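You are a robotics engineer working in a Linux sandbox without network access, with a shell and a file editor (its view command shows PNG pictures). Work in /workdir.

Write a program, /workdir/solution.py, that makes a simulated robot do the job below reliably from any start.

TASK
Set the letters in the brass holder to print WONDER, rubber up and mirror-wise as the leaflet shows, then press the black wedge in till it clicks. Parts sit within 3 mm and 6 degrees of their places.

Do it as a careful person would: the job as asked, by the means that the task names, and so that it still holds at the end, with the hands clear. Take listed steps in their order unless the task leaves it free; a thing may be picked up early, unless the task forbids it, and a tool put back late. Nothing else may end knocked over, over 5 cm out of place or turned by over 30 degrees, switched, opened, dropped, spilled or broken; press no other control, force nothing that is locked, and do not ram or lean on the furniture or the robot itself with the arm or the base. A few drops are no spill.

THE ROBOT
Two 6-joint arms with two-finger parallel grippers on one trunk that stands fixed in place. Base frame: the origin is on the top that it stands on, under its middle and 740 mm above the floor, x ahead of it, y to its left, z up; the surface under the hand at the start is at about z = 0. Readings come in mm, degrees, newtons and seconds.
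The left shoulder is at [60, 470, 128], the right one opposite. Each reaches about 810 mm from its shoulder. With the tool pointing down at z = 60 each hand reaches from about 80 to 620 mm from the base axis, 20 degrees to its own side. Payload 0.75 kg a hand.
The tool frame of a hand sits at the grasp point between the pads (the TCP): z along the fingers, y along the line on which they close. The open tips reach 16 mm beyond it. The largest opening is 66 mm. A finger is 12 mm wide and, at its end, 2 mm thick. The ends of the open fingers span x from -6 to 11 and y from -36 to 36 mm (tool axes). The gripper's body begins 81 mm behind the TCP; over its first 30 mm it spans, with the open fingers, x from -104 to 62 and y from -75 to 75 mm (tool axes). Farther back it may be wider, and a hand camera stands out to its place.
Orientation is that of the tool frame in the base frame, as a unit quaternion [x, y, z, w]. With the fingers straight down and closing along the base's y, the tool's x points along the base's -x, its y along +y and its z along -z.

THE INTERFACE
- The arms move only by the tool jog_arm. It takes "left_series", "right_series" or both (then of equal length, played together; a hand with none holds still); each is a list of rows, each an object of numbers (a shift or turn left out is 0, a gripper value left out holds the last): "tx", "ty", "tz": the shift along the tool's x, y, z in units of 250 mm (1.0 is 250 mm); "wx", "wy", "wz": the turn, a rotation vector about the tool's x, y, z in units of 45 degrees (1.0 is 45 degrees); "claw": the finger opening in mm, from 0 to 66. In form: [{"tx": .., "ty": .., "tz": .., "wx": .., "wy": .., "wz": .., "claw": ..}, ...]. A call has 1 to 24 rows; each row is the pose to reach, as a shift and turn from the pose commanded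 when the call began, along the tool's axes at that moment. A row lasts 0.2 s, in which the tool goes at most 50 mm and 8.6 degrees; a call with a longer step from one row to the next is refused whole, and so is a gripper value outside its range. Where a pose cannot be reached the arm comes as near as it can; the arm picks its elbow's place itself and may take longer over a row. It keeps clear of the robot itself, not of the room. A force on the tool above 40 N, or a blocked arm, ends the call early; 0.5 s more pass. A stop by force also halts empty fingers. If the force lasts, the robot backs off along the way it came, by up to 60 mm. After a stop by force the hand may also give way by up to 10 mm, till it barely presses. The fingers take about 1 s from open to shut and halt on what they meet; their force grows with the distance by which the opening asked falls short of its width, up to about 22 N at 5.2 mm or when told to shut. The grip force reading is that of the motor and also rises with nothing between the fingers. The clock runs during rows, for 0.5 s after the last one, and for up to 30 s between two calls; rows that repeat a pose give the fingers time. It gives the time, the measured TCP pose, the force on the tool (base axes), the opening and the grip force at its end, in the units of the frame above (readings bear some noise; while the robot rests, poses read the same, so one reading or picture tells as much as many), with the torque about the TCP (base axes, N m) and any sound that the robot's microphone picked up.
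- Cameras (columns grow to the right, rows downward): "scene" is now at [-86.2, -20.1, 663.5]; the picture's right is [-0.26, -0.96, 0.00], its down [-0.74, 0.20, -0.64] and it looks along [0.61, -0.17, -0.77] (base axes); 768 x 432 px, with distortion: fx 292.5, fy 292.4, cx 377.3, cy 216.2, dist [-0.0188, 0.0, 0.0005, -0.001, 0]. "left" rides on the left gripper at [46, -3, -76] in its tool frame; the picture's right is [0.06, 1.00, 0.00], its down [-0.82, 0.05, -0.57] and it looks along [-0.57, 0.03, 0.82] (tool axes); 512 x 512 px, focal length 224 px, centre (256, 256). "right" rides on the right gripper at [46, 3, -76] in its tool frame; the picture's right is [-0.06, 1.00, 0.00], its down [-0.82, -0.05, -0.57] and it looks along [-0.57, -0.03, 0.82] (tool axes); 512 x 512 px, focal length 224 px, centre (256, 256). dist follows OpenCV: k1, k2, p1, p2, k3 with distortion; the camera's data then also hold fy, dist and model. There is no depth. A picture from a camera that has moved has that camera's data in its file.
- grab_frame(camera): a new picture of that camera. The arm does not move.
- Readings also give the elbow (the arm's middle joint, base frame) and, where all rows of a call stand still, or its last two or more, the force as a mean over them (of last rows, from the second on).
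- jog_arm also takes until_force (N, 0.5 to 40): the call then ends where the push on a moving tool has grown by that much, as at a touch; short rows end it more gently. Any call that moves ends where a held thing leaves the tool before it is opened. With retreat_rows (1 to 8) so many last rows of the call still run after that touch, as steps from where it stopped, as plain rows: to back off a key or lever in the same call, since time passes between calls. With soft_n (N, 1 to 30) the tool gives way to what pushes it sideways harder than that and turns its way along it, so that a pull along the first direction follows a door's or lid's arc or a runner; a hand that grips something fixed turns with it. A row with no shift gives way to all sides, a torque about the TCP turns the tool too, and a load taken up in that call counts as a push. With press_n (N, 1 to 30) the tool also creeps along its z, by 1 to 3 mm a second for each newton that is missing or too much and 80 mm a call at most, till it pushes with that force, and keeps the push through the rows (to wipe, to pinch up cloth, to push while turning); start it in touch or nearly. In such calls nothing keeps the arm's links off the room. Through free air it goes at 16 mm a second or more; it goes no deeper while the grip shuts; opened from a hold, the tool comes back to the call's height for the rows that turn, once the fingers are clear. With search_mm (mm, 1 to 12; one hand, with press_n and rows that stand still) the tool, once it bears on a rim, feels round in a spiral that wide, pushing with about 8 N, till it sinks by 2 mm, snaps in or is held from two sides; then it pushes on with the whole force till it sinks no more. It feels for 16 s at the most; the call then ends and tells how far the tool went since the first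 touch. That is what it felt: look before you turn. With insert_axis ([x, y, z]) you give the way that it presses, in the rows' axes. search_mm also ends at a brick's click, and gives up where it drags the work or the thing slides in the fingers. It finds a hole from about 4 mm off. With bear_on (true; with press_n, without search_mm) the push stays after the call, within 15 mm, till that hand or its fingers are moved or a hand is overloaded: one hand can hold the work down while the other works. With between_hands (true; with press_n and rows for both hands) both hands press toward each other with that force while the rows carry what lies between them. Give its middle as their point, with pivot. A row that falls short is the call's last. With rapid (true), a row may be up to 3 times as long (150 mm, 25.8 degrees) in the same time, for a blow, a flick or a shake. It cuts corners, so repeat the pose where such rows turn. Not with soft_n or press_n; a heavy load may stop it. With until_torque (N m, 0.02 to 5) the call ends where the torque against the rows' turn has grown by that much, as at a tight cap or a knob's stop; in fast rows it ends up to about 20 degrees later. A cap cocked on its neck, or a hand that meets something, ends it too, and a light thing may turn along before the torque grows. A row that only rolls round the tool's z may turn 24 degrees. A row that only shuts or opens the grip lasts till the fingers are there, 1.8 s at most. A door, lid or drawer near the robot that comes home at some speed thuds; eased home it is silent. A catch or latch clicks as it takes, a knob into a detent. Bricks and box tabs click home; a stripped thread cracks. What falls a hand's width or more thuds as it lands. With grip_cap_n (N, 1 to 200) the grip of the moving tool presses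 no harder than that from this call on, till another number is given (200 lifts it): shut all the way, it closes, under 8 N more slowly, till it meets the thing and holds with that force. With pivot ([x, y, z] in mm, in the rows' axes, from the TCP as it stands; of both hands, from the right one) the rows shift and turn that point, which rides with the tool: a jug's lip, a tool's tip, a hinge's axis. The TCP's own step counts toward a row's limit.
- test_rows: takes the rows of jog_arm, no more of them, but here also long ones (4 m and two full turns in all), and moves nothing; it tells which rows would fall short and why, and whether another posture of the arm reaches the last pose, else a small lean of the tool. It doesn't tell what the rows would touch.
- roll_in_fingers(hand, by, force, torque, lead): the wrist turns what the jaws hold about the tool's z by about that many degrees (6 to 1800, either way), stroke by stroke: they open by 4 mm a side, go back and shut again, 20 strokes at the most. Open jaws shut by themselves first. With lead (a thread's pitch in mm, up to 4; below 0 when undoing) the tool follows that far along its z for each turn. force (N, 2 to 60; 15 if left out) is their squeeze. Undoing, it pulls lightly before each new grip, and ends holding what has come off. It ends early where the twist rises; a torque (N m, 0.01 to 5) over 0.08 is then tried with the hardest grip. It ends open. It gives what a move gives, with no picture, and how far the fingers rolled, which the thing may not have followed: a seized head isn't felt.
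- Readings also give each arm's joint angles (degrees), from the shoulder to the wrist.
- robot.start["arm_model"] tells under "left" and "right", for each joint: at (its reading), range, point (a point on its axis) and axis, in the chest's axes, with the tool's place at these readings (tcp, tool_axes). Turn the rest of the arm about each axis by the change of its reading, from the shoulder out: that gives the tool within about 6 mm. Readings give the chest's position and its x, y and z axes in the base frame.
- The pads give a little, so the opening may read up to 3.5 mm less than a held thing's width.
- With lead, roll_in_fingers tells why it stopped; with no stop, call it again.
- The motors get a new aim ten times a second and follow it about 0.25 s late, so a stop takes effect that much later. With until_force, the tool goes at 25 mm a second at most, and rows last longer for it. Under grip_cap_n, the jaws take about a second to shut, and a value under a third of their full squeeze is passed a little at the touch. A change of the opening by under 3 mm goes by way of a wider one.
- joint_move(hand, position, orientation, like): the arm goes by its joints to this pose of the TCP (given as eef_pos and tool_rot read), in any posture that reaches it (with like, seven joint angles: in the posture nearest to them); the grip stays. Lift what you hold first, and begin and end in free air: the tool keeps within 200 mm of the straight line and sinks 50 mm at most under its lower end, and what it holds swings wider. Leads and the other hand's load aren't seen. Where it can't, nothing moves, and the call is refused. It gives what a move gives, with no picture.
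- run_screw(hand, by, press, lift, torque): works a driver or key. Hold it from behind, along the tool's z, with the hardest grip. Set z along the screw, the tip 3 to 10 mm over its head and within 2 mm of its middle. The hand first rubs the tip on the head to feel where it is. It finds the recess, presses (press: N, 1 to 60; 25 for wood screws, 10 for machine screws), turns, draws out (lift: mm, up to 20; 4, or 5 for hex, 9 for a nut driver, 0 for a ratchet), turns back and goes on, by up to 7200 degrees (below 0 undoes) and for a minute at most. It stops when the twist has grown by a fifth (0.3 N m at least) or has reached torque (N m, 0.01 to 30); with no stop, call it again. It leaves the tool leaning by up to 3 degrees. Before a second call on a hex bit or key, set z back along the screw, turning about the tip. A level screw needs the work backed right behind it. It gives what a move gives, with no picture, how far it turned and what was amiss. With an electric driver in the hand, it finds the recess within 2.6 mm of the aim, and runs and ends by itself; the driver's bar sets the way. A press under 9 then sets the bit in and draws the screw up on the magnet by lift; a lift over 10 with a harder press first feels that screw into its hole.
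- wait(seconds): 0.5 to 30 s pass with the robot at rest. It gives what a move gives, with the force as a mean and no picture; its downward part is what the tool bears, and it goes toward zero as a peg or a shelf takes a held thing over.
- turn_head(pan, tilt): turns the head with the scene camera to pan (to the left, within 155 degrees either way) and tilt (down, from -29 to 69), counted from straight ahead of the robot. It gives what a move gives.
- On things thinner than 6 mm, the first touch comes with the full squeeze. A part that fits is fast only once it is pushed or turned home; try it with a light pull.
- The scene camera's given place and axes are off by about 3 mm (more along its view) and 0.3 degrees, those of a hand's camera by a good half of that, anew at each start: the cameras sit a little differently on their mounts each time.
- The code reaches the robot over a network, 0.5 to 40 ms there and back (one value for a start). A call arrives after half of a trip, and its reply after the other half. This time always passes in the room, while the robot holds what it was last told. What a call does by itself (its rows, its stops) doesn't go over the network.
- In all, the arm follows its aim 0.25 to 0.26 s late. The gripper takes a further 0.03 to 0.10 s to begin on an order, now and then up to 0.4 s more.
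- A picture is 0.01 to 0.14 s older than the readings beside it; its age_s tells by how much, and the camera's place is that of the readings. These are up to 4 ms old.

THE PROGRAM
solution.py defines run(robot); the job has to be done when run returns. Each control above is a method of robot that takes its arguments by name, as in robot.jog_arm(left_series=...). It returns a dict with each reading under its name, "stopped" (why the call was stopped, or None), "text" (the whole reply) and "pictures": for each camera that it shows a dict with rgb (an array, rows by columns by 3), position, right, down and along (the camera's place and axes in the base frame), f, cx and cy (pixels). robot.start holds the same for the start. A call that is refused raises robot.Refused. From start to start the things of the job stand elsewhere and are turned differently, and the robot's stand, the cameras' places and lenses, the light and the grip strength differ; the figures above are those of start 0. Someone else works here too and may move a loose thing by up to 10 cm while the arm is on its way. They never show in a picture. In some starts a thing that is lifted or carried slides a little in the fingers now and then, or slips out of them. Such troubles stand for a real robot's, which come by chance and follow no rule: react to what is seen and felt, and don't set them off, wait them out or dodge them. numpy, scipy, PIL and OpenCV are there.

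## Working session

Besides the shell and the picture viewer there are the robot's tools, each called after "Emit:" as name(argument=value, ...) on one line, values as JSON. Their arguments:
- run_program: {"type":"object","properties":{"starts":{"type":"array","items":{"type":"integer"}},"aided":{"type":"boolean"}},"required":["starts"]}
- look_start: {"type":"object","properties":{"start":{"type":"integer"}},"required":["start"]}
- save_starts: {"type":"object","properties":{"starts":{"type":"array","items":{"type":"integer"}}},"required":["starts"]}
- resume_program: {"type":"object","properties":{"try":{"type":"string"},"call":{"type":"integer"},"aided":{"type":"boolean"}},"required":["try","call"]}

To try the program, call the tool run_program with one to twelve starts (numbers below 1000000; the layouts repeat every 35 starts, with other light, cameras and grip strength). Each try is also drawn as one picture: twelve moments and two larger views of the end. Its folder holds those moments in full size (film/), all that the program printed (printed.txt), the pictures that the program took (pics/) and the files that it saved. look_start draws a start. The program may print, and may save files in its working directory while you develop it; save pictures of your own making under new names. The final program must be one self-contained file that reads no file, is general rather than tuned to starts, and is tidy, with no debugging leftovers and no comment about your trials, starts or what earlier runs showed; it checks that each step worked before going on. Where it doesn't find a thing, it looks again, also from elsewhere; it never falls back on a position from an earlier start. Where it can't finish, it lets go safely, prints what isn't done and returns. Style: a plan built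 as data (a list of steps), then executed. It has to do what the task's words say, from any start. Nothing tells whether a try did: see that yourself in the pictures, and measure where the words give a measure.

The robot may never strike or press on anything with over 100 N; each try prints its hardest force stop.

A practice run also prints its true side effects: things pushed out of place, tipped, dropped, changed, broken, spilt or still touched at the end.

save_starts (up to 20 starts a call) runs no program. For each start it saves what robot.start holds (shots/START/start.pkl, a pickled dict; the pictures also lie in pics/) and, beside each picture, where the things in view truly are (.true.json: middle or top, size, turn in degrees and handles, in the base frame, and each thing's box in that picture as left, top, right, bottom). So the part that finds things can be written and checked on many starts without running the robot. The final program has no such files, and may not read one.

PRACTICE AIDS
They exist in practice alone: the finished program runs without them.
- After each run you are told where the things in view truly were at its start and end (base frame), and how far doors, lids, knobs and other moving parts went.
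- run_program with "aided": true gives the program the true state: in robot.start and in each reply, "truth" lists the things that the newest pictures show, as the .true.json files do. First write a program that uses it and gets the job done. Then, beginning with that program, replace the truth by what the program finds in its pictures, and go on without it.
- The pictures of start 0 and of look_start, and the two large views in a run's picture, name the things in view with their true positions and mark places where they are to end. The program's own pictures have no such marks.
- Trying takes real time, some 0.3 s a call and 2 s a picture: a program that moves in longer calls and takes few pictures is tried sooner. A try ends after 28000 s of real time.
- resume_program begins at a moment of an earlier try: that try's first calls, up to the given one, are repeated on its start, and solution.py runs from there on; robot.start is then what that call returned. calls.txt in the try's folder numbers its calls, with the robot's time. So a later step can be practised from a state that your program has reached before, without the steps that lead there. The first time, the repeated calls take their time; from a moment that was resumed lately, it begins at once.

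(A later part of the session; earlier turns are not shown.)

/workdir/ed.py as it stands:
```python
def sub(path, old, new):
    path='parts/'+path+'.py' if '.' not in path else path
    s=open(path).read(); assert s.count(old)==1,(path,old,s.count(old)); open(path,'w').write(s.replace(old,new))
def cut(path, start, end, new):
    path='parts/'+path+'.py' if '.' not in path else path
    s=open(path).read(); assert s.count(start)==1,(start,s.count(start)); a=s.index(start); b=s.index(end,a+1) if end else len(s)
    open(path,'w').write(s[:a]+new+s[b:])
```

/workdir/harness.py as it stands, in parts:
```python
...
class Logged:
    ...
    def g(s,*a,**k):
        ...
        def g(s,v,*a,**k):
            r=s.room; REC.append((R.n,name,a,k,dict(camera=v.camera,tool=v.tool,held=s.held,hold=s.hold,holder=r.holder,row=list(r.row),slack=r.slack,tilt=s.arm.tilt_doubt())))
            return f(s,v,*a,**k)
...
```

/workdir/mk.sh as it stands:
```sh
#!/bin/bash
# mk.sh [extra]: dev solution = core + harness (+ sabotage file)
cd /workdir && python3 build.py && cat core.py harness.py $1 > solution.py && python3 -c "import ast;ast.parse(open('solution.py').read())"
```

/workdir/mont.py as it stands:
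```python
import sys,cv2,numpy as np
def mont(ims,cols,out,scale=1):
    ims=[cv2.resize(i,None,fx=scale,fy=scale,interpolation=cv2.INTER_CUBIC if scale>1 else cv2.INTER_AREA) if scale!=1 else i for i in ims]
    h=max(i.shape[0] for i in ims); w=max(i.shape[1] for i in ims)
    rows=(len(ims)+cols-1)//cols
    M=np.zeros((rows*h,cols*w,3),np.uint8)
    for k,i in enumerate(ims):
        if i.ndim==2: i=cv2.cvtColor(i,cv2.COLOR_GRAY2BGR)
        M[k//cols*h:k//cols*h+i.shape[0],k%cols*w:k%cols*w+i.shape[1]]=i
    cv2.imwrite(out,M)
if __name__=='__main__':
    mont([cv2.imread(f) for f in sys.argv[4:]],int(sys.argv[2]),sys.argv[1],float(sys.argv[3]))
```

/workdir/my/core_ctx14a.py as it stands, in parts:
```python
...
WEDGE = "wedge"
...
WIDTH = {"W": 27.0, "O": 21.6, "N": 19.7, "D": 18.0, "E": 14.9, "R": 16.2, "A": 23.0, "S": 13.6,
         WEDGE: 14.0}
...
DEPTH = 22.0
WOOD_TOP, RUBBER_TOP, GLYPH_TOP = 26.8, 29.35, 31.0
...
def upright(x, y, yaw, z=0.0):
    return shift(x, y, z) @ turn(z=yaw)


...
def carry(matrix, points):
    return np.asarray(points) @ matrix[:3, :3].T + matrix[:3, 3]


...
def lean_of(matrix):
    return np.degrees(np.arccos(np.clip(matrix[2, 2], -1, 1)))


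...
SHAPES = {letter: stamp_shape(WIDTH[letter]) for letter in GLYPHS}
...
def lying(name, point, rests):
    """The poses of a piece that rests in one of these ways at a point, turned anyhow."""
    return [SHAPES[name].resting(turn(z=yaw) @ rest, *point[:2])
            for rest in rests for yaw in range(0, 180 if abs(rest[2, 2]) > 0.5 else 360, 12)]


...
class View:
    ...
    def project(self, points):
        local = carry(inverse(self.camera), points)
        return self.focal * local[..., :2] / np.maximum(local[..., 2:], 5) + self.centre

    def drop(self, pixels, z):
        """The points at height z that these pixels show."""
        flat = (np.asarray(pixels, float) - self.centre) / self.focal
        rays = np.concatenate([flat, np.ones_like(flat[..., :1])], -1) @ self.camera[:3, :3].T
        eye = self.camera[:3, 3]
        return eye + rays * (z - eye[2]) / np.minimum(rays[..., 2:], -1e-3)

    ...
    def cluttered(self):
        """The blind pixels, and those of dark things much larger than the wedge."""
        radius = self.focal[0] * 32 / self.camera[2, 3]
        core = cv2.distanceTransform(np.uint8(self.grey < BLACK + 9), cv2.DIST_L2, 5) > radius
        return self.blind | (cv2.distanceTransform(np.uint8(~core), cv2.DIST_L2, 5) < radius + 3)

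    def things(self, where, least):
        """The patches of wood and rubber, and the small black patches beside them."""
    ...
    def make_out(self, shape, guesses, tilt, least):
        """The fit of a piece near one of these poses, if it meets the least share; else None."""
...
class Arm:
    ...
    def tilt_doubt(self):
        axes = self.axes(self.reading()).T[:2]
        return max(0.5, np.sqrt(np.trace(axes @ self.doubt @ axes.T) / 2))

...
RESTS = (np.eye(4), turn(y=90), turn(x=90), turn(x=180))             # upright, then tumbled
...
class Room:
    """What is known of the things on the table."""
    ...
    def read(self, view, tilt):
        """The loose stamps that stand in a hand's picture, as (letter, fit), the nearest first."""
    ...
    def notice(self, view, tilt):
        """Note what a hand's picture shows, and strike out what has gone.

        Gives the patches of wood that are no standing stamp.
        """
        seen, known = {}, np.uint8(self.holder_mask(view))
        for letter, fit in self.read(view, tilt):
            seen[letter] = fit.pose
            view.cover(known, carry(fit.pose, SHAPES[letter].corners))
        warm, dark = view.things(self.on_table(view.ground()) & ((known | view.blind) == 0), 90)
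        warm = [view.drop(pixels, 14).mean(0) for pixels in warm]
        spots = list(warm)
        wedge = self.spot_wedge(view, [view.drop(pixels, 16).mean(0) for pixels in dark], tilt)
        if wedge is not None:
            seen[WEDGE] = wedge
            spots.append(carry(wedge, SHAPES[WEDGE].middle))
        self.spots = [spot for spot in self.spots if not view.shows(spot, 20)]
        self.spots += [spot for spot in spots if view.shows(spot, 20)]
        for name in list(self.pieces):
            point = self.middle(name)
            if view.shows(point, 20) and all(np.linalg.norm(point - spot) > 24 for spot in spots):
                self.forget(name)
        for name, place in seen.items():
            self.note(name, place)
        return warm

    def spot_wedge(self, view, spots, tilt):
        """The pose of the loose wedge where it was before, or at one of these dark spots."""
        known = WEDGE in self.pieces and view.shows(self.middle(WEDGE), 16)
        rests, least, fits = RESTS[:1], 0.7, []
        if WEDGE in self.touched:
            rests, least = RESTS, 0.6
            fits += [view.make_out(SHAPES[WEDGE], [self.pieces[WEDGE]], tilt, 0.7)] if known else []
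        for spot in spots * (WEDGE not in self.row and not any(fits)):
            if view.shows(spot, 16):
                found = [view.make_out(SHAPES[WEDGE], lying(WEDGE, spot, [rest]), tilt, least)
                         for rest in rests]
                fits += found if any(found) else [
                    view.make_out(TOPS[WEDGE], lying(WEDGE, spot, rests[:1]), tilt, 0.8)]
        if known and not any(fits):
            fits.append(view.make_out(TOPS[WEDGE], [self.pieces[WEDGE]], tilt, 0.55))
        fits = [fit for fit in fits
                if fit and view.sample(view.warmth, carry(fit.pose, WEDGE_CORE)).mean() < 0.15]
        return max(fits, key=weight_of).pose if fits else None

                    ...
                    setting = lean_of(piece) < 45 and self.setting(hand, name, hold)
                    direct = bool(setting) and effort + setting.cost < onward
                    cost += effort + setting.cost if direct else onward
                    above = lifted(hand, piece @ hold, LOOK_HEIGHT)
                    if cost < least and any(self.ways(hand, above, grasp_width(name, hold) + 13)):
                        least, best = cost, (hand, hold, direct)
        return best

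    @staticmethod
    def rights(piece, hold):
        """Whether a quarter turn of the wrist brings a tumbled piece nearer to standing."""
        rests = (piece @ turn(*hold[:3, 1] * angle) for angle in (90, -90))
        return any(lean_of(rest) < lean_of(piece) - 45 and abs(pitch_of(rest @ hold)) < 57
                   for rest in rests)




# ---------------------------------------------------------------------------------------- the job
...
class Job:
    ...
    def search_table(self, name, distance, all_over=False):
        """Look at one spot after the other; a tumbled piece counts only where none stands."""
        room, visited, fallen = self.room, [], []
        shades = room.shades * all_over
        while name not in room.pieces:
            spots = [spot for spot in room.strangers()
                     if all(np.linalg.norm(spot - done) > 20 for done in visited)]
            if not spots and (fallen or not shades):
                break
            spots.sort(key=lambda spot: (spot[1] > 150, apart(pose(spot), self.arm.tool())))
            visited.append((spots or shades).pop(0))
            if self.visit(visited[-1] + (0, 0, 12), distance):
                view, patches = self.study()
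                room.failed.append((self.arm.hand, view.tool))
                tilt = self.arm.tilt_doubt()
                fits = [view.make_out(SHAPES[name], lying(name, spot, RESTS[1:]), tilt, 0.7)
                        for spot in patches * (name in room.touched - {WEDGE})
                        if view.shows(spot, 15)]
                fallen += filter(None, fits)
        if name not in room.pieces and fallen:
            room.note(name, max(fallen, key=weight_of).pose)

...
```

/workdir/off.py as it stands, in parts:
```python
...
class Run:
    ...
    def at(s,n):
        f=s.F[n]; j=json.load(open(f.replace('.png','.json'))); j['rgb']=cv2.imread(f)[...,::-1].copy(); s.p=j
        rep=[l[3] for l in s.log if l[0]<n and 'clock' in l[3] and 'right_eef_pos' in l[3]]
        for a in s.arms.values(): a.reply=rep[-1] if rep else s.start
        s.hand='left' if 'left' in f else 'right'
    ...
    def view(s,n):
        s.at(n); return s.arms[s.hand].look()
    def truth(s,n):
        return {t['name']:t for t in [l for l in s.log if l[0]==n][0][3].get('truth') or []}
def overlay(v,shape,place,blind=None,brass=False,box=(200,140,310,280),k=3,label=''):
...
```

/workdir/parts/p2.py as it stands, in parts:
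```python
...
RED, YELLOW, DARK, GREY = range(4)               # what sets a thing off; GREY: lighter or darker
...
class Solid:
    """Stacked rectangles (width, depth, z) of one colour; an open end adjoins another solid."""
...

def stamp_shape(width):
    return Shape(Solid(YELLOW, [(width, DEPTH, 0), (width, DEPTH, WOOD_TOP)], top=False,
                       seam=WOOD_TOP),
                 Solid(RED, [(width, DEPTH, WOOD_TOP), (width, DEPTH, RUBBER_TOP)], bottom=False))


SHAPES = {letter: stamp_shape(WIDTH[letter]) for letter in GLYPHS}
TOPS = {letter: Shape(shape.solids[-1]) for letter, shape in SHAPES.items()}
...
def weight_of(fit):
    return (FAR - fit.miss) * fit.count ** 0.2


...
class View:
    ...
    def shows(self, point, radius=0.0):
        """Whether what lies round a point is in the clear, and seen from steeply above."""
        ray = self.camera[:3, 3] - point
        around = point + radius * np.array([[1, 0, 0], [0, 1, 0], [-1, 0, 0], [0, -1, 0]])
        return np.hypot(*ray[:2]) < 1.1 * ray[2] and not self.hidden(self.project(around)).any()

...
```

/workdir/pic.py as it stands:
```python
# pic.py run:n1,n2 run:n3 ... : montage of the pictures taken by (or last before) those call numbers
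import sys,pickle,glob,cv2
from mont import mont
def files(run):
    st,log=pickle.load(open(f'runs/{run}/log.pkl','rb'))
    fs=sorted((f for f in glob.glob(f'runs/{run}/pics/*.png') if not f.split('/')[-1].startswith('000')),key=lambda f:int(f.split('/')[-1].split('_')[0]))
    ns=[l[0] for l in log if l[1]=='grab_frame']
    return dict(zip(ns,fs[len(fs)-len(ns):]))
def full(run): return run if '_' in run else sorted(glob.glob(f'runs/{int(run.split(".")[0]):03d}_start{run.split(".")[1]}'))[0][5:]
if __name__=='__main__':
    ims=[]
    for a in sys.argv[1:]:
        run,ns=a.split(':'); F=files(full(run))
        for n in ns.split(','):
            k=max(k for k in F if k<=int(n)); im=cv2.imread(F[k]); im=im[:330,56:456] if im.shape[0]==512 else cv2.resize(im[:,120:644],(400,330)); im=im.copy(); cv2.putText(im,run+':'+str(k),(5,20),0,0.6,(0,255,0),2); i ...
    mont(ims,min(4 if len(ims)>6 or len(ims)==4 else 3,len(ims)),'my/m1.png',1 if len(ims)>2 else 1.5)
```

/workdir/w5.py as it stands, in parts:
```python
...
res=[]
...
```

```bash
cd /workdir && awk '$1>=136 && $1<=440' runs/052_start298/res.txt | grep -v "push\|fit make_out\|sight_holder" | sed 's/ off \[.*//' | cut -c1-190 | head -90
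```

```text
136   124   STOP stopped in row 9 (right hand): the held thing left the tool; the commanded pose is now the measured one
136   124   !! insert stopped in row 9 (right hand): the held thing left the tool; the commanded pose is now the measured one
136   124  recover 
141   130  survey -> wedge(200,-440,148) S(343,-472,93) N(331,-118,97) A(277,-84,-87) W(386,-86,169) O(367,-334,39) strangers [(225, -155), (181, -415)] H [ 229.1 -313.8    0. ] [ 0.  0. 49.
141   130  pick D
145   136   study -> wedge(196,-442,147) S(343,-472,93) A(274,-76,-85) W(386,-86,169) O(367,-334,39) N(330,-110,100) strangers [(234, -165)]
148   141   survey -> wedge(196,-442,147) S(343,-472,93) A(274,-76,-85) W(386,-86,169) O(367,-334,39) N(330,-110,100) strangers [(234, -165), (414, 219), (225, -155), (181, -415)] H [ 229.1 
148   141   search_holder D
152   150   search_holder -> TRUE in holder [116.7 108.1  16. ] tilt 180
155   156   survey -> wedge(196,-442,148) S(343,-472,93) A(274,-76,-85) W(386,-86,169) N(330,-110,100) O(345,-332,42) strangers [(234, -165), (414, 219), (225, -155), (181, -415)] H [ 229.1 
160   159   study -> wedge(188,-433,149) S(343,-472,93) A(274,-76,-85) W(386,-86,169) N(330,-110,100) O(345,-332,42) strangers [(234, -165), (414, 219), (225, -155), (181, -389)]
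164   162   study -> wedge(192,-433,149) S(343,-472,93) A(274,-76,-85) W(386,-86,169) N(330,-110,100) O(345,-332,42) strangers [(234, -165), (414, 219), (225, -155)]
166   165   study -> wedge(192,-433,149) S(343,-472,93) W(386,-86,169) N(329,-105,103) O(345,-332,42) A(273,-71,-86) strangers [(414, 219), (232, -161)]
171   177   study -> wedge(192,-433,149) S(343,-472,93) W(386,-86,169) N(329,-105,103) O(345,-332,42) A(273,-71,-86) strangers [(232, -161), (312, 207)]
173   180   study -> wedge(192,-433,149) S(343,-472,93) W(386,-86,169) N(329,-105,103) O(345,-332,42) A(273,-71,-86) strangers [(232, -161), (293, 210), (395, 219), (397, 179)]
175   183   study -> wedge(192,-433,149) S(343,-472,93) W(386,-86,169) N(329,-105,103) O(345,-332,42) A(273,-71,-86) strangers [(232, -161), (293, 210), (395, 219), (311, 199)]
184   196   study -> wedge(192,-433,149) S(343,-472,93) O(345,-332,42) A(273,-71,-86) D(232,-161,30,L180) N(335,-98,99) strangers [(293, 210), (395, 219), (311, 199), (300, -254)]
184   196   !! pick the D is not where it was
184   196  recover 
184   196  pick D
188   201   study -> wedge(192,-433,149) S(343,-472,93) O(345,-332,42) A(273,-71,-86) N(332,-101,100) strangers [(293, 210), (395, 219), (311, 199), (234, -157)]
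193   213   study -> wedge(192,-433,149) S(343,-472,93) O(345,-332,42) A(273,-71,-86) N(332,-101,100) strangers [(234, -157), (403, 175), (299, 202)]
195   216   study -> wedge(192,-433,149) S(343,-472,93) O(345,-332,42) A(273,-71,-86) N(332,-101,100) strangers [(234, -157), (303, 198)]
199   224   survey -> wedge(192,-433,149) S(343,-472,93) O(345,-332,42) A(273,-71,-86) N(332,-101,100) strangers [(303, 198), (385, -75), (225, -155)] H [ 229.1 -313.8    0. ] [ 0.   0.  49.
199   224   search_holder D
204   232   search_holder -> TRUE in holder [116.7 108.1  16. ] tilt 180
207   238   survey -> wedge(192,-433,149) S(343,-472,93) O(335,-329,42) A(273,-71,-86) N(332,-101,100) strangers [(303, 198), (385, -75), (225, -155)] H [ 229.1 -313.9    0. ] [ 0.   0.  49.
209   242   study -> wedge(192,-433,149) S(343,-472,93) O(335,-329,42) A(273,-71,-86) N(329,-107,99) strangers [(303, 198), (385, -75), (232, -162), (292, -257)]
211   246   study -> wedge(192,-433,149) S(343,-472,93) O(335,-329,42) A(273,-71,-86) N(318,-113,99) strangers [(303, 198), (385, -75), (232, -162)]
213   248   study -> wedge(192,-433,149) S(343,-472,93) O(335,-329,42) A(273,-71,-86) N(318,-113,99) W(388,-82,166) strangers [(303, 198), (232, -162)]
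218   261   study -> wedge(192,-433,149) S(343,-472,93) O(335,-329,42) A(273,-71,-86) N(318,-113,99) W(388,-82,166) strangers [(232, -162), (299, 210)]
222   269   survey -> wedge(192,-433,149) S(343,-472,93) O(335,-329,42) A(273,-71,-86) N(318,-113,99) W(388,-82,166) strangers [(299, 210), (225, -155)] H [ 229.1 -313.9    0. ] [ 0.   0.  4
225   274   study -> wedge(192,-433,149) S(343,-472,93) O(335,-329,42) A(275,-72,-87) W(388,-82,166) N(330,-108,99) strangers [(299, 210), (234, -163)]
230   286   study -> wedge(192,-433,149) S(343,-472,93) O(335,-329,42) A(275,-72,-87) W(388,-82,166) N(330,-108,99) strangers [(234, -163), (298, 211), (398, 181)]
232   289   study -> wedge(192,-433,149) S(343,-472,93) O(335,-329,42) A(275,-72,-87) W(388,-82,166) N(330,-108,99) strangers [(234, -163), (304, 207)]
240   301   study -> wedge(194,-432,148) S(343,-472,93) O(335,-329,42) A(275,-72,-87) W(388,-82,166) N(330,-108,99) strangers [(234, -163), (304, 207), (222, -373)]
244   303   study -> wedge(187,-437,147) S(343,-472,93) O(335,-329,42) A(275,-72,-87) W(388,-82,166) N(330,-108,99) strangers [(234, -163), (304, 207)]
259   308   study -> wedge(187,-437,147) S(343,-472,93) O(335,-329,42) A(275,-72,-87) W(388,-82,166) N(330,-108,99) strangers [(234, -163), (304, 207)]
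267   310   study -> wedge(184,-434,147) O(335,-329,42) A(275,-72,-87) W(388,-82,166) N(330,-108,99) S(347,-463,95) strangers [(234, -163), (304, 207), (185, -393)]
277   313   study -> wedge(194,-431,148) O(335,-329,42) A(275,-72,-87) W(388,-82,166) N(330,-108,99) S(347,-463,95) strangers [(234, -163), (304, 207)]
279   316   study -> wedge(194,-431,148) O(335,-329,42) A(275,-72,-87) W(388,-82,166) N(330,-108,99) S(347,-463,95) strangers [(304, 207), (228, -159)]
281   320   study -> wedge(194,-431,148) O(335,-329,42) A(275,-72,-87) W(388,-82,166) N(330,-108,99) S(347,-463,95) strangers [(304, 207), (228, -159)]
283   324   study -> wedge(194,-431,148) A(275,-72,-87) W(388,-82,166) N(330,-108,99) S(347,-463,95) O(351,-337,40) strangers [(304, 207), (228, -159)]
289   327   study -> wedge(194,-431,148) A(275,-72,-87) W(388,-82,166) N(330,-108,99) S(347,-463,95) O(351,-337,40) strangers [(304, 207), (228, -159), (229, -375)]
293   331   study -> wedge(194,-431,148) A(275,-72,-87) W(388,-82,166) N(330,-108,99) S(333,-466,93) O(351,-337,40) strangers [(304, 207), (228, -159), (229, -375)]
297   339   study -> wedge(194,-431,148) A(275,-72,-87) W(388,-82,166) N(330,-108,99) S(333,-466,93) O(351,-337,40) strangers [(304, 207), (228, -159), (229, -375)]
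301   346   study -> wedge(194,-431,148) A(275,-72,-87) W(388,-82,166) N(330,-108,99) S(333,-466,93) O(351,-337,40) strangers [(304, 207), (228, -159), (229, -375)]
303   348   study -> wedge(194,-431,148) A(275,-72,-87) W(388,-82,166) N(330,-108,99) O(344,-336,40) S(349,-469,93) strangers [(304, 207), (228, -159), (229, -375), (252, -339)]
305   350   study -> wedge(194,-431,148) A(275,-72,-87) W(388,-82,166) N(330,-108,99) O(351,-334,41) S(358,-467,93) strangers [(304, 207), (228, -159), (229, -375), (219, -173)]
312   358   study -> wedge(194,-431,148) W(388,-82,166) N(330,-108,99) O(351,-334,41) S(358,-467,93) A(275,-56,-88) strangers [(304, 207), (229, -375), (232, -144)]
312   358   !! pick the D is no longer there
312   358  recover 
316   366  survey -> wedge(194,-431,148) W(388,-82,166) N(330,-108,99) O(351,-334,41) S(358,-467,93) A(275,-56,-88) strangers [(304, 207), (229, -375), (232, -144), (414, 219), (225, -155)] 
316   366  pick D
320   372   study -> wedge(194,-437,148) W(388,-82,166) N(330,-108,99) S(358,-467,93) O(353,-335,41) A(273,-73,-86) strangers [(304, 207), (414, 219), (231, -163)]
325   384   study -> wedge(194,-437,148) W(388,-82,166) N(330,-108,99) S(358,-467,93) O(353,-335,41) A(273,-73,-86) strangers [(414, 219), (231, -163), (304, 210)]
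327   386   study -> wedge(194,-437,148) W(388,-82,166) N(330,-108,99) S(358,-467,93) O(353,-335,41) A(273,-73,-86) strangers [(231, -163), (304, 210)]
331   394   survey -> wedge(194,-437,148) W(388,-82,166) N(330,-108,99) S(358,-467,93) O(353,-335,41) A(273,-73,-86) strangers [(304, 210), (415, 219), (225, -155)] H [ 229.1 -313.9    0. ] 
331   394   search_holder D
336   403   search_holder -> TRUE in holder [116.7 108.1  16. ] tilt 180
339   408   survey -> wedge(194,-437,148) W(388,-82,166) N(330,-108,99) S(358,-467,93) O(335,-328,41) A(273,-73,-86) strangers [(304, 210), (414, 219), (225, -155)] H [ 229.1 -313.8    0. ] 
341   413   study -> wedge(194,-437,148) W(388,-82,166) N(330,-103,98) S(358,-467,93) O(335,-328,41) A(275,-67,-87) strangers [(304, 210), (414, 219), (233, -158)]
345   423   study -> wedge(194,-437,148) W(388,-82,166) N(330,-103,98) S(358,-467,93) O(335,-328,41) A(275,-67,-87) strangers [(414, 219), (233, -158), (287, 209)]
347   425   study -> wedge(194,-437,148) W(388,-82,166) N(330,-103,98) S(358,-467,93) O(335,-328,41) A(275,-67,-87) strangers [(233, -158), (287, 209)]
355   435   study -> wedge(194,-437,148) S(358,-467,93) O(335,-328,41) A(275,-67,-87) D(232,-157,28,L179) N(327,-109,99) W(387,-74,167) strangers [(287, 209)]
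355   435   sight_piece -> [ 229.7 -163.9   25. ] [-174.2  -45.5   -0. ] true [ 221. -157.    0.] [  -0.   -0. -154.]
357   437   !! pick the D is not where it was
357   437  recover 
358   439  pick D
360   442   study -> wedge(194,-437,148) S(358,-467,93) O(335,-328,41) N(330,-107,100) W(387,-74,167) A(275,-70,-87) strangers [(287, 209), (232, -160)]
365   452   study -> wedge(194,-437,148) S(358,-467,93) O(335,-328,41) N(330,-107,100) W(387,-74,167) A(275,-70,-87) strangers [(232, -160), (297, 204), (399, 222)]
368   461   study -> wedge(194,-437,148) S(358,-467,93) O(335,-328,41) N(330,-107,100) W(387,-74,167) A(275,-70,-87) strangers [(232, -160), (297, 204), (308, 202)]
370   463   study -> wedge(194,-437,148) S(358,-467,93) O(335,-328,41) N(330,-107,100) W(387,-74,167) A(275,-70,-87) strangers [(232, -160), (288, 208)]
378   474   study -> wedge(194,-437,148) S(358,-467,93) O(335,-328,41) N(330,-107,100) W(387,-74,167) A(275,-70,-87) D(231,-160,28,L179) strangers [(288, 208)]
378   474   sight_piece -> [ 214.6 -163.1   18. ] [173.4  48.2  -0. ] true [ 221. -157.    0.] [  -0.   -0. -154.]
380   476   sight_piece -> [ 212.4 -159.4   20.2] [173.6  47.7  -0. ] true [ 221. -157.    0.] [  -0.   -0. -154.]
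383   481   take -> D True w 16.8
384   481  pick -> D right w 16.8 direct 0 hold [-0.1  4.3 -2. ] pitch 146
384   481  put_down D
387   487     SLID [ 0.  -1.8  1.8] [ 0.  -0.2 -0.1] {}
397   500  put_down -> wedge(194,-437,148) S(358,-467,93) O(335,-328,41) N(330,-107,100) W(387,-74,167) A(275,-70,-87) D(272,-157,-119,L89) strangers [(288, 208)]
397   500  pick D
404   507   study -> wedge(194,-437,148) S(358,-467,93) O(335,-328,41) W(387,-74,167) A(275,-70,-87) N(333,-97,97) strangers [(288, 208), (295, -254), (283, -134)]
404   507   !! pick the D is no longer there
404   507  recover 
408   514  survey -> wedge(194,-437,148) S(358,-467,93) O(335,-328,41) W(387,-74,167) A(275,-70,-87) N(333,-97,97) strangers [(288, 208), (295, -254), (283, -134), (414, 219), (269, -139)] H
408   514  pick D
412   519   study -> wedge(192,-433,146) S(358,-467,93) W(387,-74,167) A(275,-70,-87) N(333,-97,97) O(351,-336,40) strangers [(288, 208), (283, -134), (414, 219), (269, -139), (266, -156)]
414   521   study -> wedge(192,-433,146) S(358,-467,93) W(387,-74,167) A(271,-74,-87) O(351,-336,40) N(327,-111,98) strangers [(288, 208), (414, 219), (275, -147)]
419   531   study -> wedge(192,-433,146) S(358,-467,93) W(387,-74,167) A(271,-74,-87) O(351,-336,40) N(327,-111,98) strangers [(275, -147), (298, 204), (399, 222)]
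```

```bash
cd /workdir && cat > b6.py <<'E'
# fit of a tumbled letter in logged pictures: b6.py run letter n,n,.. rest
from off import *
r=Run(sys.argv[1]); L=sys.argv[2]; ims=[]
def offs(n):
    l=[l for l in r.lines if 'off [' in l and int(l.split()[0])<=n][-1]
    return np.array(l.split('off [')[1].split(']')[0].split(),float)
for n in map(int,sys.argv[3].split(',')):
    n=max(m for m in r.F if m<=n); r.at(n); r.arms[r.hand].offsets=offs(n); v=r.view(n)
    T=[t for l in r.log if l[0]<=n for t in (l[3].get('truth') or []) if t['name']=='letter %s stamp'%L.lower()][-1]
    c=np.array(T['centre'])
    warm,_=v.things(v.blind==0,90); sp=min((v.drop(p,14).mean(0) for p in warm),key=lambda s:np.linalg.norm(s-c))
    px=np.int32(v.project(sp)); box=(max(px[0]-50,0),max(px[1]-50,0),max(px[0]-50,0)+100,max(px[1]-50,0)+100)
    cl=v.cluttered()
    f=v.make_out(SHAPES[L],lying(L,sp,RESTS[1:]),0.7,0.0)
    print(n,'share %.2f n %d miss %.2f'%(f.share,f.count,f.miss),carry(f.pose,SHAPES[L].middle),'lean %.0f'%lean_of(f.pose),'true',c,T['tilt'],T['yaw'],'dist %.0f'%np.linalg.norm(v.camera[:3,3]-c))
    ims.append(overlay(v,SHAPES[L],f.pose,cl,box=box,label='%d %.2f %d'%(n,f.share,f.count)))
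mont(ims,4,'my/m1.png',1)
E
python3 b6.py 52.298 D 145,166,184,188,209,225,312,320,355,357,378,380
```

```text
145 share 0.64 n 16 miss 0.62 [ 236.5 -168.9   10.2] lean 90 true [ 221. -157.   16.] 180 -154.0 dist 173
166 share 1.00 n 28 miss 0.12 [ 232.5 -161.9   11.6] lean 180 true [ 221. -157.   16.] 180 -154.0 dist 145
184 share 0.68 n 15 miss 0.58 [ 235.8 -150.5   17.3] lean 90 true [ 221. -157.   16.] 180 -154.0 dist 184
188 share 0.67 n 18 miss 0.58 [ 231.6 -153.3   11.3] lean 90 true [ 221. -157.   16.] 180 -154.0 dist 172
209 share 0.58 n 21 miss 0.69 [ 233.6 -164.9   13.1] lean 90 true [ 221. -157.   16.] 180 -154.0 dist 147
225 share 0.59 n 16 miss 0.66 [ 235.5 -165.3   11.8] lean 90 true [ 221. -157.   16.] 180 -154.0 dist 176
312 share 0.73 n 19 miss 0.56 [ 230.6 -146.5   16.9] lean 179 true [ 221. -157.   16.] 180 -154.0 dist 182
320 share 0.83 n 20 miss 0.48 [ 230.6 -163.7   11.1] lean 179 true [ 221. -157.   16.] 180 -154.0 dist 173
355 share 0.81 n 17 miss 0.39 [ 229.6 -164.    10.3] lean 180 true [ 221. -157.   16.] 180 -154.0 dist 186
357 share 0.69 n 20 miss 0.57 [ 225.2 -161.9    6.8] lean 90 true [ 221. -157.   16.] 180 -154.0 dist 124
378 share 0.97 n 29 miss 0.27 [ 215.1 -163.8    4.7] lean 180 true [ 221. -157.   16.] 180 -154.0 dist 181
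380 share 1.00 n 48 miss 0.13 [ 212.7 -159.5    5.6] lean 179 true [ 221. -157.   16.] 180 -154.0 dist 108
```

View /workdir/my/m1.png

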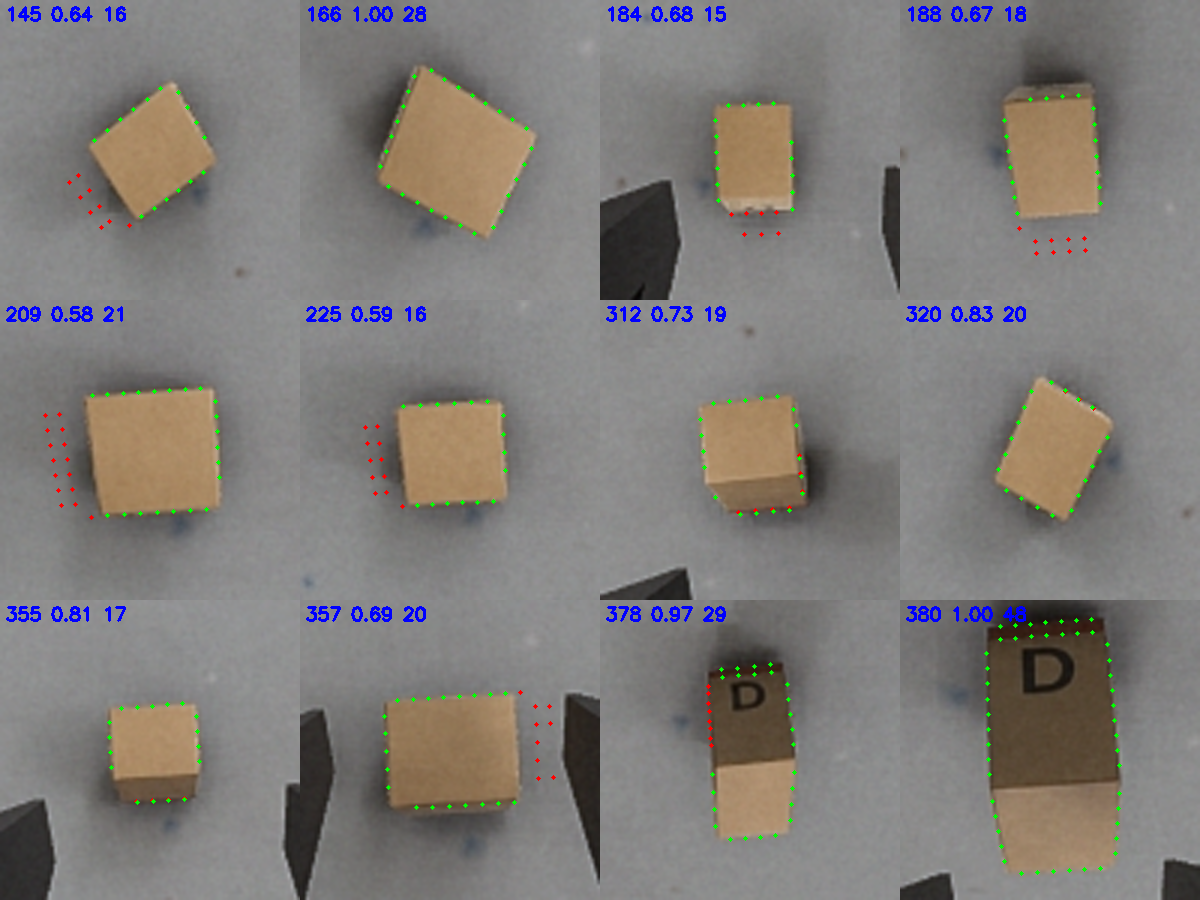

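```bash
cd /workdir && python3 - <<'E'
from ed import *
cut('p2','def stamp_shape(width):','SHAPES = {letter','''class Stamp(Shape):
    """A wooden block with rubber on top; from under its foot, only the wood shows."""

    def __init__(self, width):
        foot, seam, top = ((width, DEPTH, z) for z in (0, WOOD_TOP, RUBBER_TOP))
        self.block = Solid(YELLOW, [foot, seam])
        super().__init__(Solid(YELLOW, [foot, seam], top=False, seam=WOOD_TOP),
                         Solid(RED, [seam, top], bottom=False))

    def outline(self, eye):
        return (self.block if eye[2] < -0.85 * np.linalg.norm(eye) else super()).outline(eye)


''')
sub('p2','stamp_shape(WIDTH[letter])','Stamp(WIDTH[letter])')
E
grep -n "SHAPES = " -B16 -A3 parts/p2.py | head -40; python3 build.py; cat > b7.py <<'E'
# tumbled letters in logged study pictures: share of the lying and the upside-down hypotheses
from off import *
import glob
ds=sorted(glob.glob('runs/0[2-5]*_start*'))[int(sys.argv[1])::2]
for d in ds:
    if not glob.glob(d+'/log.pkl') or int(d[5:8])<24: continue
    txt=open(d+'/res.txt').read()
    if ',L' not in txt: continue
    r=Run('%d.%s'%(int(d[5:8]),d.split('start')[1])); k=0
    for l in r.lines:
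        if ' study ->' not in l or 'off [' not in l: continue
        n=int(l.split()[0])
        if n not in r.F: continue
        for name,T in r.truth(n).items():
            if name.startswith('letter') and T['tilt']>60 and T['foot_top_z'][0]<2 and k<9:
                L=name.split()[1].upper(); c=np.array(T['centre'])
                r.at(n); r.arms[r.hand].offsets=np.array(l.split('off [')[1].split(']')[0].split(),float); v=r.view(n)
                warm,_=v.things(v.blind==0,90)
                if not warm: continue
                px=min(warm,key=lambda p:np.linalg.norm(v.drop(p,14).mean(0)-c)); sp=v.drop(px,14).mean(0)
                if np.linalg.norm(sp-c)>30 or not v.shows(sp,15): continue
                k+=1
                fs=[v.make_out(SHAPES[L],lying(L,sp,R_),0.7,0.0) for R_ in (RESTS[1:3],RESTS[3:])]
                red=(v.redness[px[:,1],px[:,0]]>0.22).mean()
                print(d[5:],n,L,'tilt',T['tilt'],'red %.2f'%red,' | '.join('%.2f w%.2f'%(f.share,weight_of(f)) if f else 'none' for f in fs),flush=True)
E
(timeout 500 python3 b7.py 0 > my/b7a.txt 2>&1 &) ; timeout 500 python3 b7.py 1 > my/b7b.txt 2>&1; while pgrep -f b7.py >/dev/null; do sleep 2; done; cat my/b7a.txt my/b7b.txt | sort -k5,5n -k1,1 | awk '{print}' | cut -c1-70 | column -c 200
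```

```text
79-                for a, b in zip(line, line[1:])]
80-
81-
82-class Stamp(Shape):
83-    """A wooden block with rubber on top; from under its foot, only the wood shows."""
84-
85-    def __init__(self, width):
86-        foot, seam, top = ((width, DEPTH, z) for z in (0, WOOD_TOP, RUBBER_TOP))
87-        self.block = Solid(YELLOW, [foot, seam])
88-        super().__init__(Solid(YELLOW, [foot, seam], top=False, seam=WOOD_TOP),
89-                         Solid(RED, [seam, top], bottom=False))
90-
91-    def outline(self, eye):
92-        return (self.block if eye[2] < -0.85 * np.linalg.norm(eye) else super()).outline(eye)
93-
94-
95:SHAPES = {letter: Stamp(WIDTH[letter]) for letter in GLYPHS}
96-TOPS = {letter: Shape(shape.solids[-1]) for letter, shape in SHAPES.items()}
97-WEDGE_RINGS = [(WEDGE_FOOT, DEPTH, 0), (WIDTH[WEDGE], DEPTH, WEDGE_TAPER),
98-               (WIDTH[WEDGE], DEPTH, WEDGE_TOP)]bash: column: command not found
```

```bash
cd /workdir && cat my/b7a.txt my/b7b.txt | sort -k5,5n -k1,1 | sed 's/_start/./; s/tilt //' | paste - - | cut -c1-150
```

```text
024.29 316 W 90 red 0.13 1.00 w2.64 | 0.73 w1.80	024.29 335 W 90 red 0.13 0.83 w2.24 | 0.76 w1.88
024.29 62 R 90 red 0.31 0.73 w1.76 | 0.35 w0.80	024.29 67 R 90 red 0.07 1.00 w2.31 | 0.80 w1.79
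024.29 74 R 90 red 0.39 0.81 w2.01 | 0.41 w0.99	024.29 78 R 90 red 0.13 0.97 w2.25 | 1.00 w2.56
024.29 80 R 90 red 0.08 0.97 w2.43 | 0.76 w1.75	024.29 82 R 90 red 0.10 0.95 w2.28 | 0.80 w1.84
024.29 84 R 90 red 0.14 0.83 w2.04 | 0.71 w1.53	026.53 168 D 90 red 0.10 0.94 w2.38 | 0.43 w1.05
026.53 170 D 90 red 0.14 1.00 w2.73 | 0.73 w1.76	026.53 341 D 90 red 0.09 1.00 w2.62 | 0.96 w2.45
026.53 353 D 90 red 0.14 0.84 w2.15 | 0.76 w1.78	028.17 59 R 90 red 0.13 1.00 w2.44 | 0.82 w1.82
028.17 62 R 90 red 0.13 0.86 w2.04 | 0.94 w2.19	029.19 31 O 90 red 0.28 0.82 w1.85 | 0.40 w0.88
029.19 35 O 90 red 0.11 0.90 w2.16 | 0.67 w1.56	029.19 37 O 90 red 0.09 1.00 w2.72 | 0.81 w2.00
029.19 40 O 90 red 0.10 0.90 w2.10 | 0.52 w1.16	029.19 45 O 90 red 0.12 0.79 w1.98 | 0.57 w1.34
029.19 47 O 90 red 0.23 0.71 w1.70 | 0.32 w0.72	029.19 49 O 90 red 0.14 1.00 w2.89 | 0.80 w2.01
029.19 56 O 90 red 0.12 0.86 w2.03 | 0.67 w1.39	029.19 58 O 90 red 0.11 0.66 w1.66 | 0.33 w0.65
030.10 120 E 90 red 0.15 0.85 w2.20 | 0.73 w1.67	030.10 126 E 90 red 0.11 1.00 w2.51 | 0.76 w1.80
030.10 128 E 90 red 0.11 1.00 w2.67 | 0.70 w1.66	030.10 130 E 90 red 0.16 0.88 w2.33 | 0.73 w1.66
030.10 244 O 90 red 0.09 0.97 w2.48 | 0.78 w1.87	030.10 246 O 90 red 0.11 0.83 w2.04 | 0.57 w1.33
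030.10 78 E 90 red 0.43 0.93 w2.32 | 0.76 w1.73	030.10 80 E 90 red 0.37 0.89 w1.96 | 0.61 w1.22
030.10 98 E 90 red 0.19 0.82 w2.12 | 0.67 w1.52	030.14 142 E 90 red 0.47 0.96 w2.59 | 0.88 w2.15
030.14 145 E 90 red 0.38 0.52 w1.16 | 0.75 w1.74	030.14 147 E 90 red 0.38 0.77 w1.98 | 0.62 w1.59
030.14 152 E 90 red 0.35 0.68 w1.72 | 0.53 w1.16	030.17 287 D 90 red 0.15 0.86 w1.98 | 1.00 w2.35
030.17 355 N 90 red 0.09 1.00 w2.47 | 0.78 w1.88	030.17 358 N 90 red 0.34 0.88 w2.33 | 0.65 w1.61
030.17 423 O 90 red 0.09 0.97 w2.54 | 0.83 w2.08	030.17 425 O 90 red 0.06 0.75 w1.72 | 0.69 w1.50
030.20 218 O 90 red 0.09 1.00 w2.51 | 0.82 w2.03	030.20 220 O 90 red 0.33 0.97 w2.50 | 0.76 w1.88
030.20 66 E 90 red 0.15 1.00 w2.67 | 0.71 w1.64	030.20 68 E 90 red 0.34 0.83 w2.17 | 0.47 w1.04
031.10 288 O 90 red 0.13 0.97 w2.47 | 0.76 w1.78	031.10 298 O 90 red 0.13 0.78 w1.83 | 0.50 w1.16
031.10 317 O 90 red 0.43 0.91 w2.30 | 0.55 w1.25	031.14 296 D 90 red 0.14 0.84 w2.25 | 0.76 w1.78
031.14 438 N 90 red 0.10 1.00 w2.79 | 0.76 w2.10	031.14 451 N 90 red 0.13 0.85 w2.26 | 1.00 w2.14
031.14 514 O 90 red 0.09 1.00 w2.64 | 0.81 w2.10	031.14 567 O 90 red 0.14 0.85 w2.23 | 1.00 w2.52
031.3 103 R 90 red 0.16 0.91 w2.22 | 0.95 w2.21	031.3 105 R 90 red 0.11 1.00 w2.67 | 0.84 w1.99
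031.3 107 R 90 red 0.09 0.83 w1.96 | 0.65 w1.33	031.3 129 R 90 red 0.09 1.00 w2.48 | 0.76 w1.77
031.3 147 R 90 red 0.20 0.83 w1.79 | 1.00 w2.35	031.3 212 E 90 red 0.10 1.00 w2.60 | 0.70 w1.62
031.3 214 E 90 red 0.14 1.00 w2.41 | 0.73 w1.52	031.3 318 N 90 red 0.14 1.00 w2.62 | 0.73 w1.91
031.3 320 N 90 red 0.13 0.78 w1.74 | 0.50 w1.11	031.8 140 O 90 red 0.00 0.82 w2.04 | 0.84 w1.97
031.8 150 O 90 red 0.72 0.67 w1.57 | 0.76 w1.73	031.8 152 O 90 red 0.48 0.71 w1.80 | 0.76 w1.84
031.8 158 O 90 red 0.42 0.65 w1.55 | 0.74 w1.72	031.8 165 O 90 red 0.10 0.90 w2.30 | 0.79 w2.00
031.8 174 O 90 red 0.30 0.75 w1.84 | 0.75 w1.72	031.8 183 O 90 red 0.11 0.91 w2.29 | 0.77 w1.93
031.8 190 O 90 red 0.12 0.84 w1.79 | 0.57 w1.09	031.8 205 O 90 red 0.71 0.58 w1.41 | 0.71 w1.62
032.1 164 D 90 red 0.05 1.00 w2.31 | 0.40 w0.75	032.1 166 D 90 red 0.09 1.00 w2.77 | 0.82 w2.18
032.1 180 D 90 red 0.13 0.95 w2.36 | 0.94 w2.11	032.11 153 N 90 red 0.09 1.00 w2.74 | 0.80 w2.08
032.11 165 N 90 red 0.14 0.83 w1.96 | 0.89 w1.88	032.12 288 O 90 red 0.14 1.00 w2.75 | 0.81 w2.11
032.12 300 O 90 red 0.14 0.84 w2.16 | 1.00 w2.42	032.12 40 R 90 red 0.11 1.00 w2.58 | 0.67 w1.57
032.12 54 R 90 red 0.13 0.93 w2.23 | 0.78 w1.86	032.12 75 R 90 red 0.15 0.85 w2.22 | 0.71 w1.67
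032.4 122 E 90 red 0.34 0.97 w2.61 | 0.59 w1.37	032.4 63 E 90 red 0.10 1.00 w2.58 | 0.70 w1.61
032.7 112 E 90 red 0.39 0.94 w2.32 | 0.37 w0.81	032.7 245 N 90 red 0.11 1.00 w2.51 | 0.73 w1.81
032.7 255 N 90 red 0.11 0.93 w2.21 | 0.70 w1.68	032.7 277 N 90 red 0.14 0.82 w2.10 | 0.88 w2.13
032.7 72 E 90 red 0.11 1.00 w2.47 | 0.88 w1.90	032.7 74 E 90 red 0.12 1.00 w2.58 | 0.94 w2.33
032.7 86 E 90 red 0.11 1.00 w2.58 | 0.87 w1.88	032.8 254 R 90 red 0.09 1.00 w2.76 | 0.76 w1.94
032.8 264 R 90 red 0.14 0.83 w2.26 | 0.69 w1.61	032.8 409 O 90 red 0.08 1.00 w2.62 | 0.73 w1.78
032.8 423 O 90 red 0.11 0.78 w1.94 | 0.52 w1.20	032.8 441 O 90 red 0.15 0.85 w2.27 | 1.00 w2.55
033.1 123 D 90 red 0.13 1.00 w2.57 | 0.85 w2.05	033.1 125 D 90 red 0.11 1.00 w2.55 | 0.78 w1.78
033.1 146 D 90 red 0.15 0.91 w2.35 | 1.00 w2.27	033.12 105 R 90 red 0.10 1.00 w2.56 | 0.70 w1.60
033.12 107 R 90 red 0.10 1.00 w2.61 | 0.70 w1.63	033.12 113 R 90 red 0.05 1.00 w2.73 | 0.55 w1.36
033.12 138 R 90 red 0.12 1.00 w2.50 | 0.75 w1.81	033.12 167 R 90 red 0.08 0.97 w2.74 | 0.59 w1.55
033.12 176 R 90 red 0.12 1.00 w2.57 | 0.90 w2.07	033.12 392 O 90 red 0.13 1.00 w2.78 | 0.79 w1.99
033.12 404 O 90 red 0.16 0.88 w2.30 | 0.74 w1.75	033.5 159 E 90 red 0.11 1.00 w2.42 | 0.52 w1.23
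033.5 161 E 90 red 0.15 0.97 w2.56 | 0.37 w0.78	033.5 163 E 90 red 0.20 0.97 w2.52 | 0.33 w0.75
033.5 168 E 90 red 0.16 0.83 w2.21 | 0.69 w1.52	033.5 212 E 90 red 0.09 1.00 w2.60 | 0.86 w2.14
033.5 222 E 90 red 0.14 0.90 w2.08 | 1.00 w2.40	033.5 76 R 90 red 0.12 0.92 w2.36 | 0.67 w1.45
033.5 78 R 90 red 0.11 1.00 w2.55 | 0.56 w1.23	033.5 80 R 90 red 0.09 1.00 w2.62 | 0.79 w1.93
033.8 148 O 90 red 0.11 0.93 w2.46 | 0.73 w1.79	033.8 155 O 90 red 0.13 1.00 w2.55 | 0.79 w1.88
034.105 205 R 90 red 0.09 1.00 w2.78 | 0.73 w1.80	034.105 210 R 90 red 0.13 0.85 w2.24 | 0.73 w1.68
034.105 231 R 90 red 0.11 1.00 w2.80 | 0.71 w1.78	034.105 236 R 90 red 0.13 1.00 w2.44 | 0.73 w1.60
034.112 139 E 90 red 0.10 1.00 w2.63 | 0.73 w1.80	034.112 150 E 90 red 0.11 0.86 w2.12 | 0.80 w1.82
034.112 171 E 90 red 0.11 1.00 w2.45 | 0.82 w1.98	034.112 191 E 90 red 0.22 0.65 w1.69 | 0.30 w0.66
034.112 82 E 90 red 0.10 1.00 w2.61 | 0.68 w1.57	034.112 92 E 90 red 0.12 1.00 w2.58 | 0.71 w1.59
035.126 177 N 90 red 0.14 1.00 w2.61 | 1.00 w2.41	035.126 179 N 90 red 0.11 1.00 w2.42 | 0.71 w1.64
035.126 201 N 90 red 0.09 1.00 w2.60 | 0.79 w1.94	035.126 206 N 90 red 0.15 0.83 w2.06 | 1.00 w2.46
035.126 284 O 90 red 0.09 1.00 w2.64 | 0.76 w1.82	035.126 286 O 90 red 0.14 0.85 w2.05 | 0.89 w2.09
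036.134 414 R 90 red 0.13 1.00 w2.58 | 0.75 w1.72	050.169 106 N 90 red 0.10 0.76 w2.03 | 0.67 w1.67
050.169 130 N 90 red 0.10 1.00 w2.68 | 0.47 w1.07	050.169 148 N 90 red 0.09 1.00 w2.53 | 0.79 w1.77
050.169 158 N 90 red 0.32 0.88 w2.34 | 0.60 w1.31	050.169 17 N 90 red 0.11 1.00 w2.66 | 0.73 w1.82
050.169 38 N 90 red 0.10 1.00 w2.80 | 0.73 w1.80	050.169 52 N 90 red 0.09 1.00 w2.68 | 0.75 w1.79
051.223 126 E 90 red 0.11 1.00 w2.29 | 0.56 w1.26	051.223 128 E 90 red 0.15 0.84 w2.18 | 0.73 w1.63
049.169 179 E 147 red 0.31 0.70 w1.50 | 0.67 w1.34	049.169 181 E 147 red 0.31 0.71 w1.70 | 0.67 w1.52
049.169 184 E 147 red 0.37 0.77 w1.67 | 0.67 w1.46	049.169 253 E 147 red 0.26 0.60 w1.23 | 0.53 w1.14
049.169 255 E 147 red 0.24 0.54 w1.07 | 0.47 w0.87	049.169 257 E 147 red 0.38 0.70 w1.57 | 0.61 w1.26
049.169 289 E 147 red 0.19 0.46 w1.08 | 0.40 w0.89	049.169 440 E 147 red 0.31 0.50 w1.18 | 0.58 w1.19
049.169 442 E 147 red 0.32 0.73 w1.73 | 0.50 w0.94	030.17 260 D 180 red 0.00 0.66 w1.62 | 1.00 w2.60
030.17 263 D 180 red 0.00 0.70 w1.54 | 0.94 w2.11	030.17 267 D 180 red 0.00 0.67 w1.56 | 1.00 w2.46
030.17 270 D 180 red 0.02 0.54 w1.19 | 0.63 w1.44	031.14 245 D 180 red 0.00 0.68 w1.79 | 1.00 w2.78
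031.14 249 D 180 red 0.00 0.82 w1.84 | 1.00 w2.51	031.14 270 D 180 red 0.00 0.69 w1.94 | 1.00 w2.94
031.14 280 D 180 red 0.00 0.65 w1.62 | 1.00 w2.56	032.11 233 O 180 red 0.00 0.62 w1.55 | 1.00 w2.65
032.11 243 O 180 red 0.00 0.64 w1.58 | 1.00 w2.61	052.298 145 D 180 red 0.00 0.64 w1.53 | 1.00 w2.44
052.298 166 D 180 red 0.00 0.63 w1.69 | 1.00 w2.68	052.298 184 D 180 red 0.00 0.68 w1.58 | 0.94 w2.36
052.298 188 D 180 red 0.00 0.67 w1.63 | 1.00 w2.48	052.298 209 D 180 red 0.00 0.58 w1.50 | 1.00 w2.71
052.298 225 D 180 red 0.00 0.59 w1.46 | 1.00 w2.54	052.298 279 D 180 red 0.00 0.50 w1.09 | 0.63 w1.33
052.298 305 D 180 red 0.02 0.58 w1.24 | 0.84 w2.10	052.298 312 D 180 red 0.00 0.62 w1.50 | 1.00 w2.38
```

```bash
cd /workdir && python3 - <<'E'
from ed import *
sub('p4','''        warm = [view.drop(pixels, 14).mean(0) for pixels in warm]
        spots = list(warm)
''','''        spots = [view.drop(pixels, 14).mean(0) for pixels in warm]
''')
sub('p4','''    def spot_wedge(self, view, spots, tilt):''','''    @staticmethod
    def spot_tumbled(view, letter, pixels, tilt):
        """The fit of a stamp to a patch of wood: on a side, or if no rubber shows, on its head."""
        spot, rubber = view.drop(pixels, 14).mean(0), view.redness[tuple(pixels.T[::-1])] > 0.22
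        rests, least = (RESTS[1:3], 0.7) if rubber.mean() > 0.035 else (RESTS[3:], 0.85)
        if view.shows(spot, 15):
            return view.make_out(SHAPES[letter], lying(letter, spot, rests), tilt, least)
        return None

    def spot_wedge(self, view, spots, tilt):''')
sub('p5','''                tilt = self.arm.tilt_doubt()
                fits = [view.make_out(SHAPES[name], lying(name, spot, RESTS[1:]), tilt, 0.7)
                        for spot in patches * (name in room.touched - {WEDGE})
                        if view.shows(spot, 15)]
                fallen += filter(None, fits)
''','''                for pixels in patches * (name in room.touched - {WEDGE}):
                    if fit := room.spot_tumbled(view, name, pixels, self.arm.tilt_doubt()):
                        fallen.append(fit)
''')
E
./mk.sh; cat > b8.py <<'E'
# false tumbled fits: all warm patches in study pictures of one run
from off import *
r=Run(sys.argv[1])
for l in r.lines:
    if ' study ->' not in l: continue
    n=int(l.split()[0])
    if n not in r.F or not int(sys.argv[2])<=n<=int(sys.argv[3]): continue
    r.at(n); r.arms[r.hand].offsets=np.array(l.split('off [')[1].split(']')[0].split(),float); v=r.view(n)
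    room=Room(r.arms); room.leaflet=upright(520,-200,0); room.wall=-600; room.holder=upright(236,-322,49)
    o=[]
    for px in room.notice(v,0.7):
        sp=v.drop(px,14).mean(0)
        if v.shows(sp,15):
            f=room.spot_tumbled(v,'D',px,0.7); g=v.make_out(SHAPES['D'],lying('D',sp,RESTS[3:]),0.7,0)
            o.append('(%d,%d) %s u%.2f'%(sp[0],sp[1],f and 'L%d %.2f'%(lean_of(f.pose),f.share),g.share if g else 0))
    if o: print(n,o)
E
python3 b8.py 52.298 140 440
```

```text
145 ['(234,-165) L179 1.00 u1.00']
160 ['(175,-386) None u0.58']
166 ['(232,-161) L179 1.00 u1.00']
171 ['(312,207) None u0.29']
173 ['(293,210) None u0.29', '(395,219) None u0.15', '(397,179) None u0.22']
175 ['(311,199) None u0.17']
184 ['(301,-254) None u0.00', '(239,-155) L179 0.94 u0.94']
188 ['(234,-157) L179 1.00 u1.00']
193 ['(403,175) None u0.25', '(299,202) None u0.00']
195 ['(303,198) None u0.31']
209 ['(232,-162) L179 1.00 u1.00', '(290,-256) None u0.00']
218 ['(299,210) None u0.00']
225 ['(234,-162) L179 1.00 u1.00', '(286,-253) None u0.22']
230 ['(298,211) None u0.00', '(398,181) None u0.24']
232 ['(304,207) None u0.00']
244 ['(355,-469) None u0.44']
259 ['(327,-461) None u0.41']
267 ['(177,-390) None u0.59']
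279 ['(229,-159) None u0.63']
305 ['(219,-173) None u0.84']
312 ['(330,-93) None u0.48', '(232,-144) L179 1.00 u1.00']
320 ['(231,-163) L178 1.00 u1.00']
325 ['(304,210) None u0.32']
341 ['(233,-158) L179 1.00 u1.00']
345 ['(287,209) None u0.24', '(394,222) None u0.24']
347 ['(330,199) None u0.21']
355 ['(229,-164) L179 1.00 u1.00']
360 ['(232,-160) L179 1.00 u1.00']
365 ['(297,204) None u0.00', '(399,222) None u0.00']
368 ['(308,202) None u0.00']
370 ['(288,208) None u0.00']
378 ['(219,-171) None u0.97']
404 ['(294,-253) None u0.29', '(283,-134) L90 0.79 u0.84']
414 ['(275,-147) L89 1.00 u0.79', '(379,-76) None u0.55']
419 ['(298,204) None u0.00', '(399,222) None u0.00']
422 ['(308,203) None u0.00']
424 ['(288,208) None u0.37']
432 ['(287,-138) L91 0.83 u0.53', '(270,-127) None u0.49']
```

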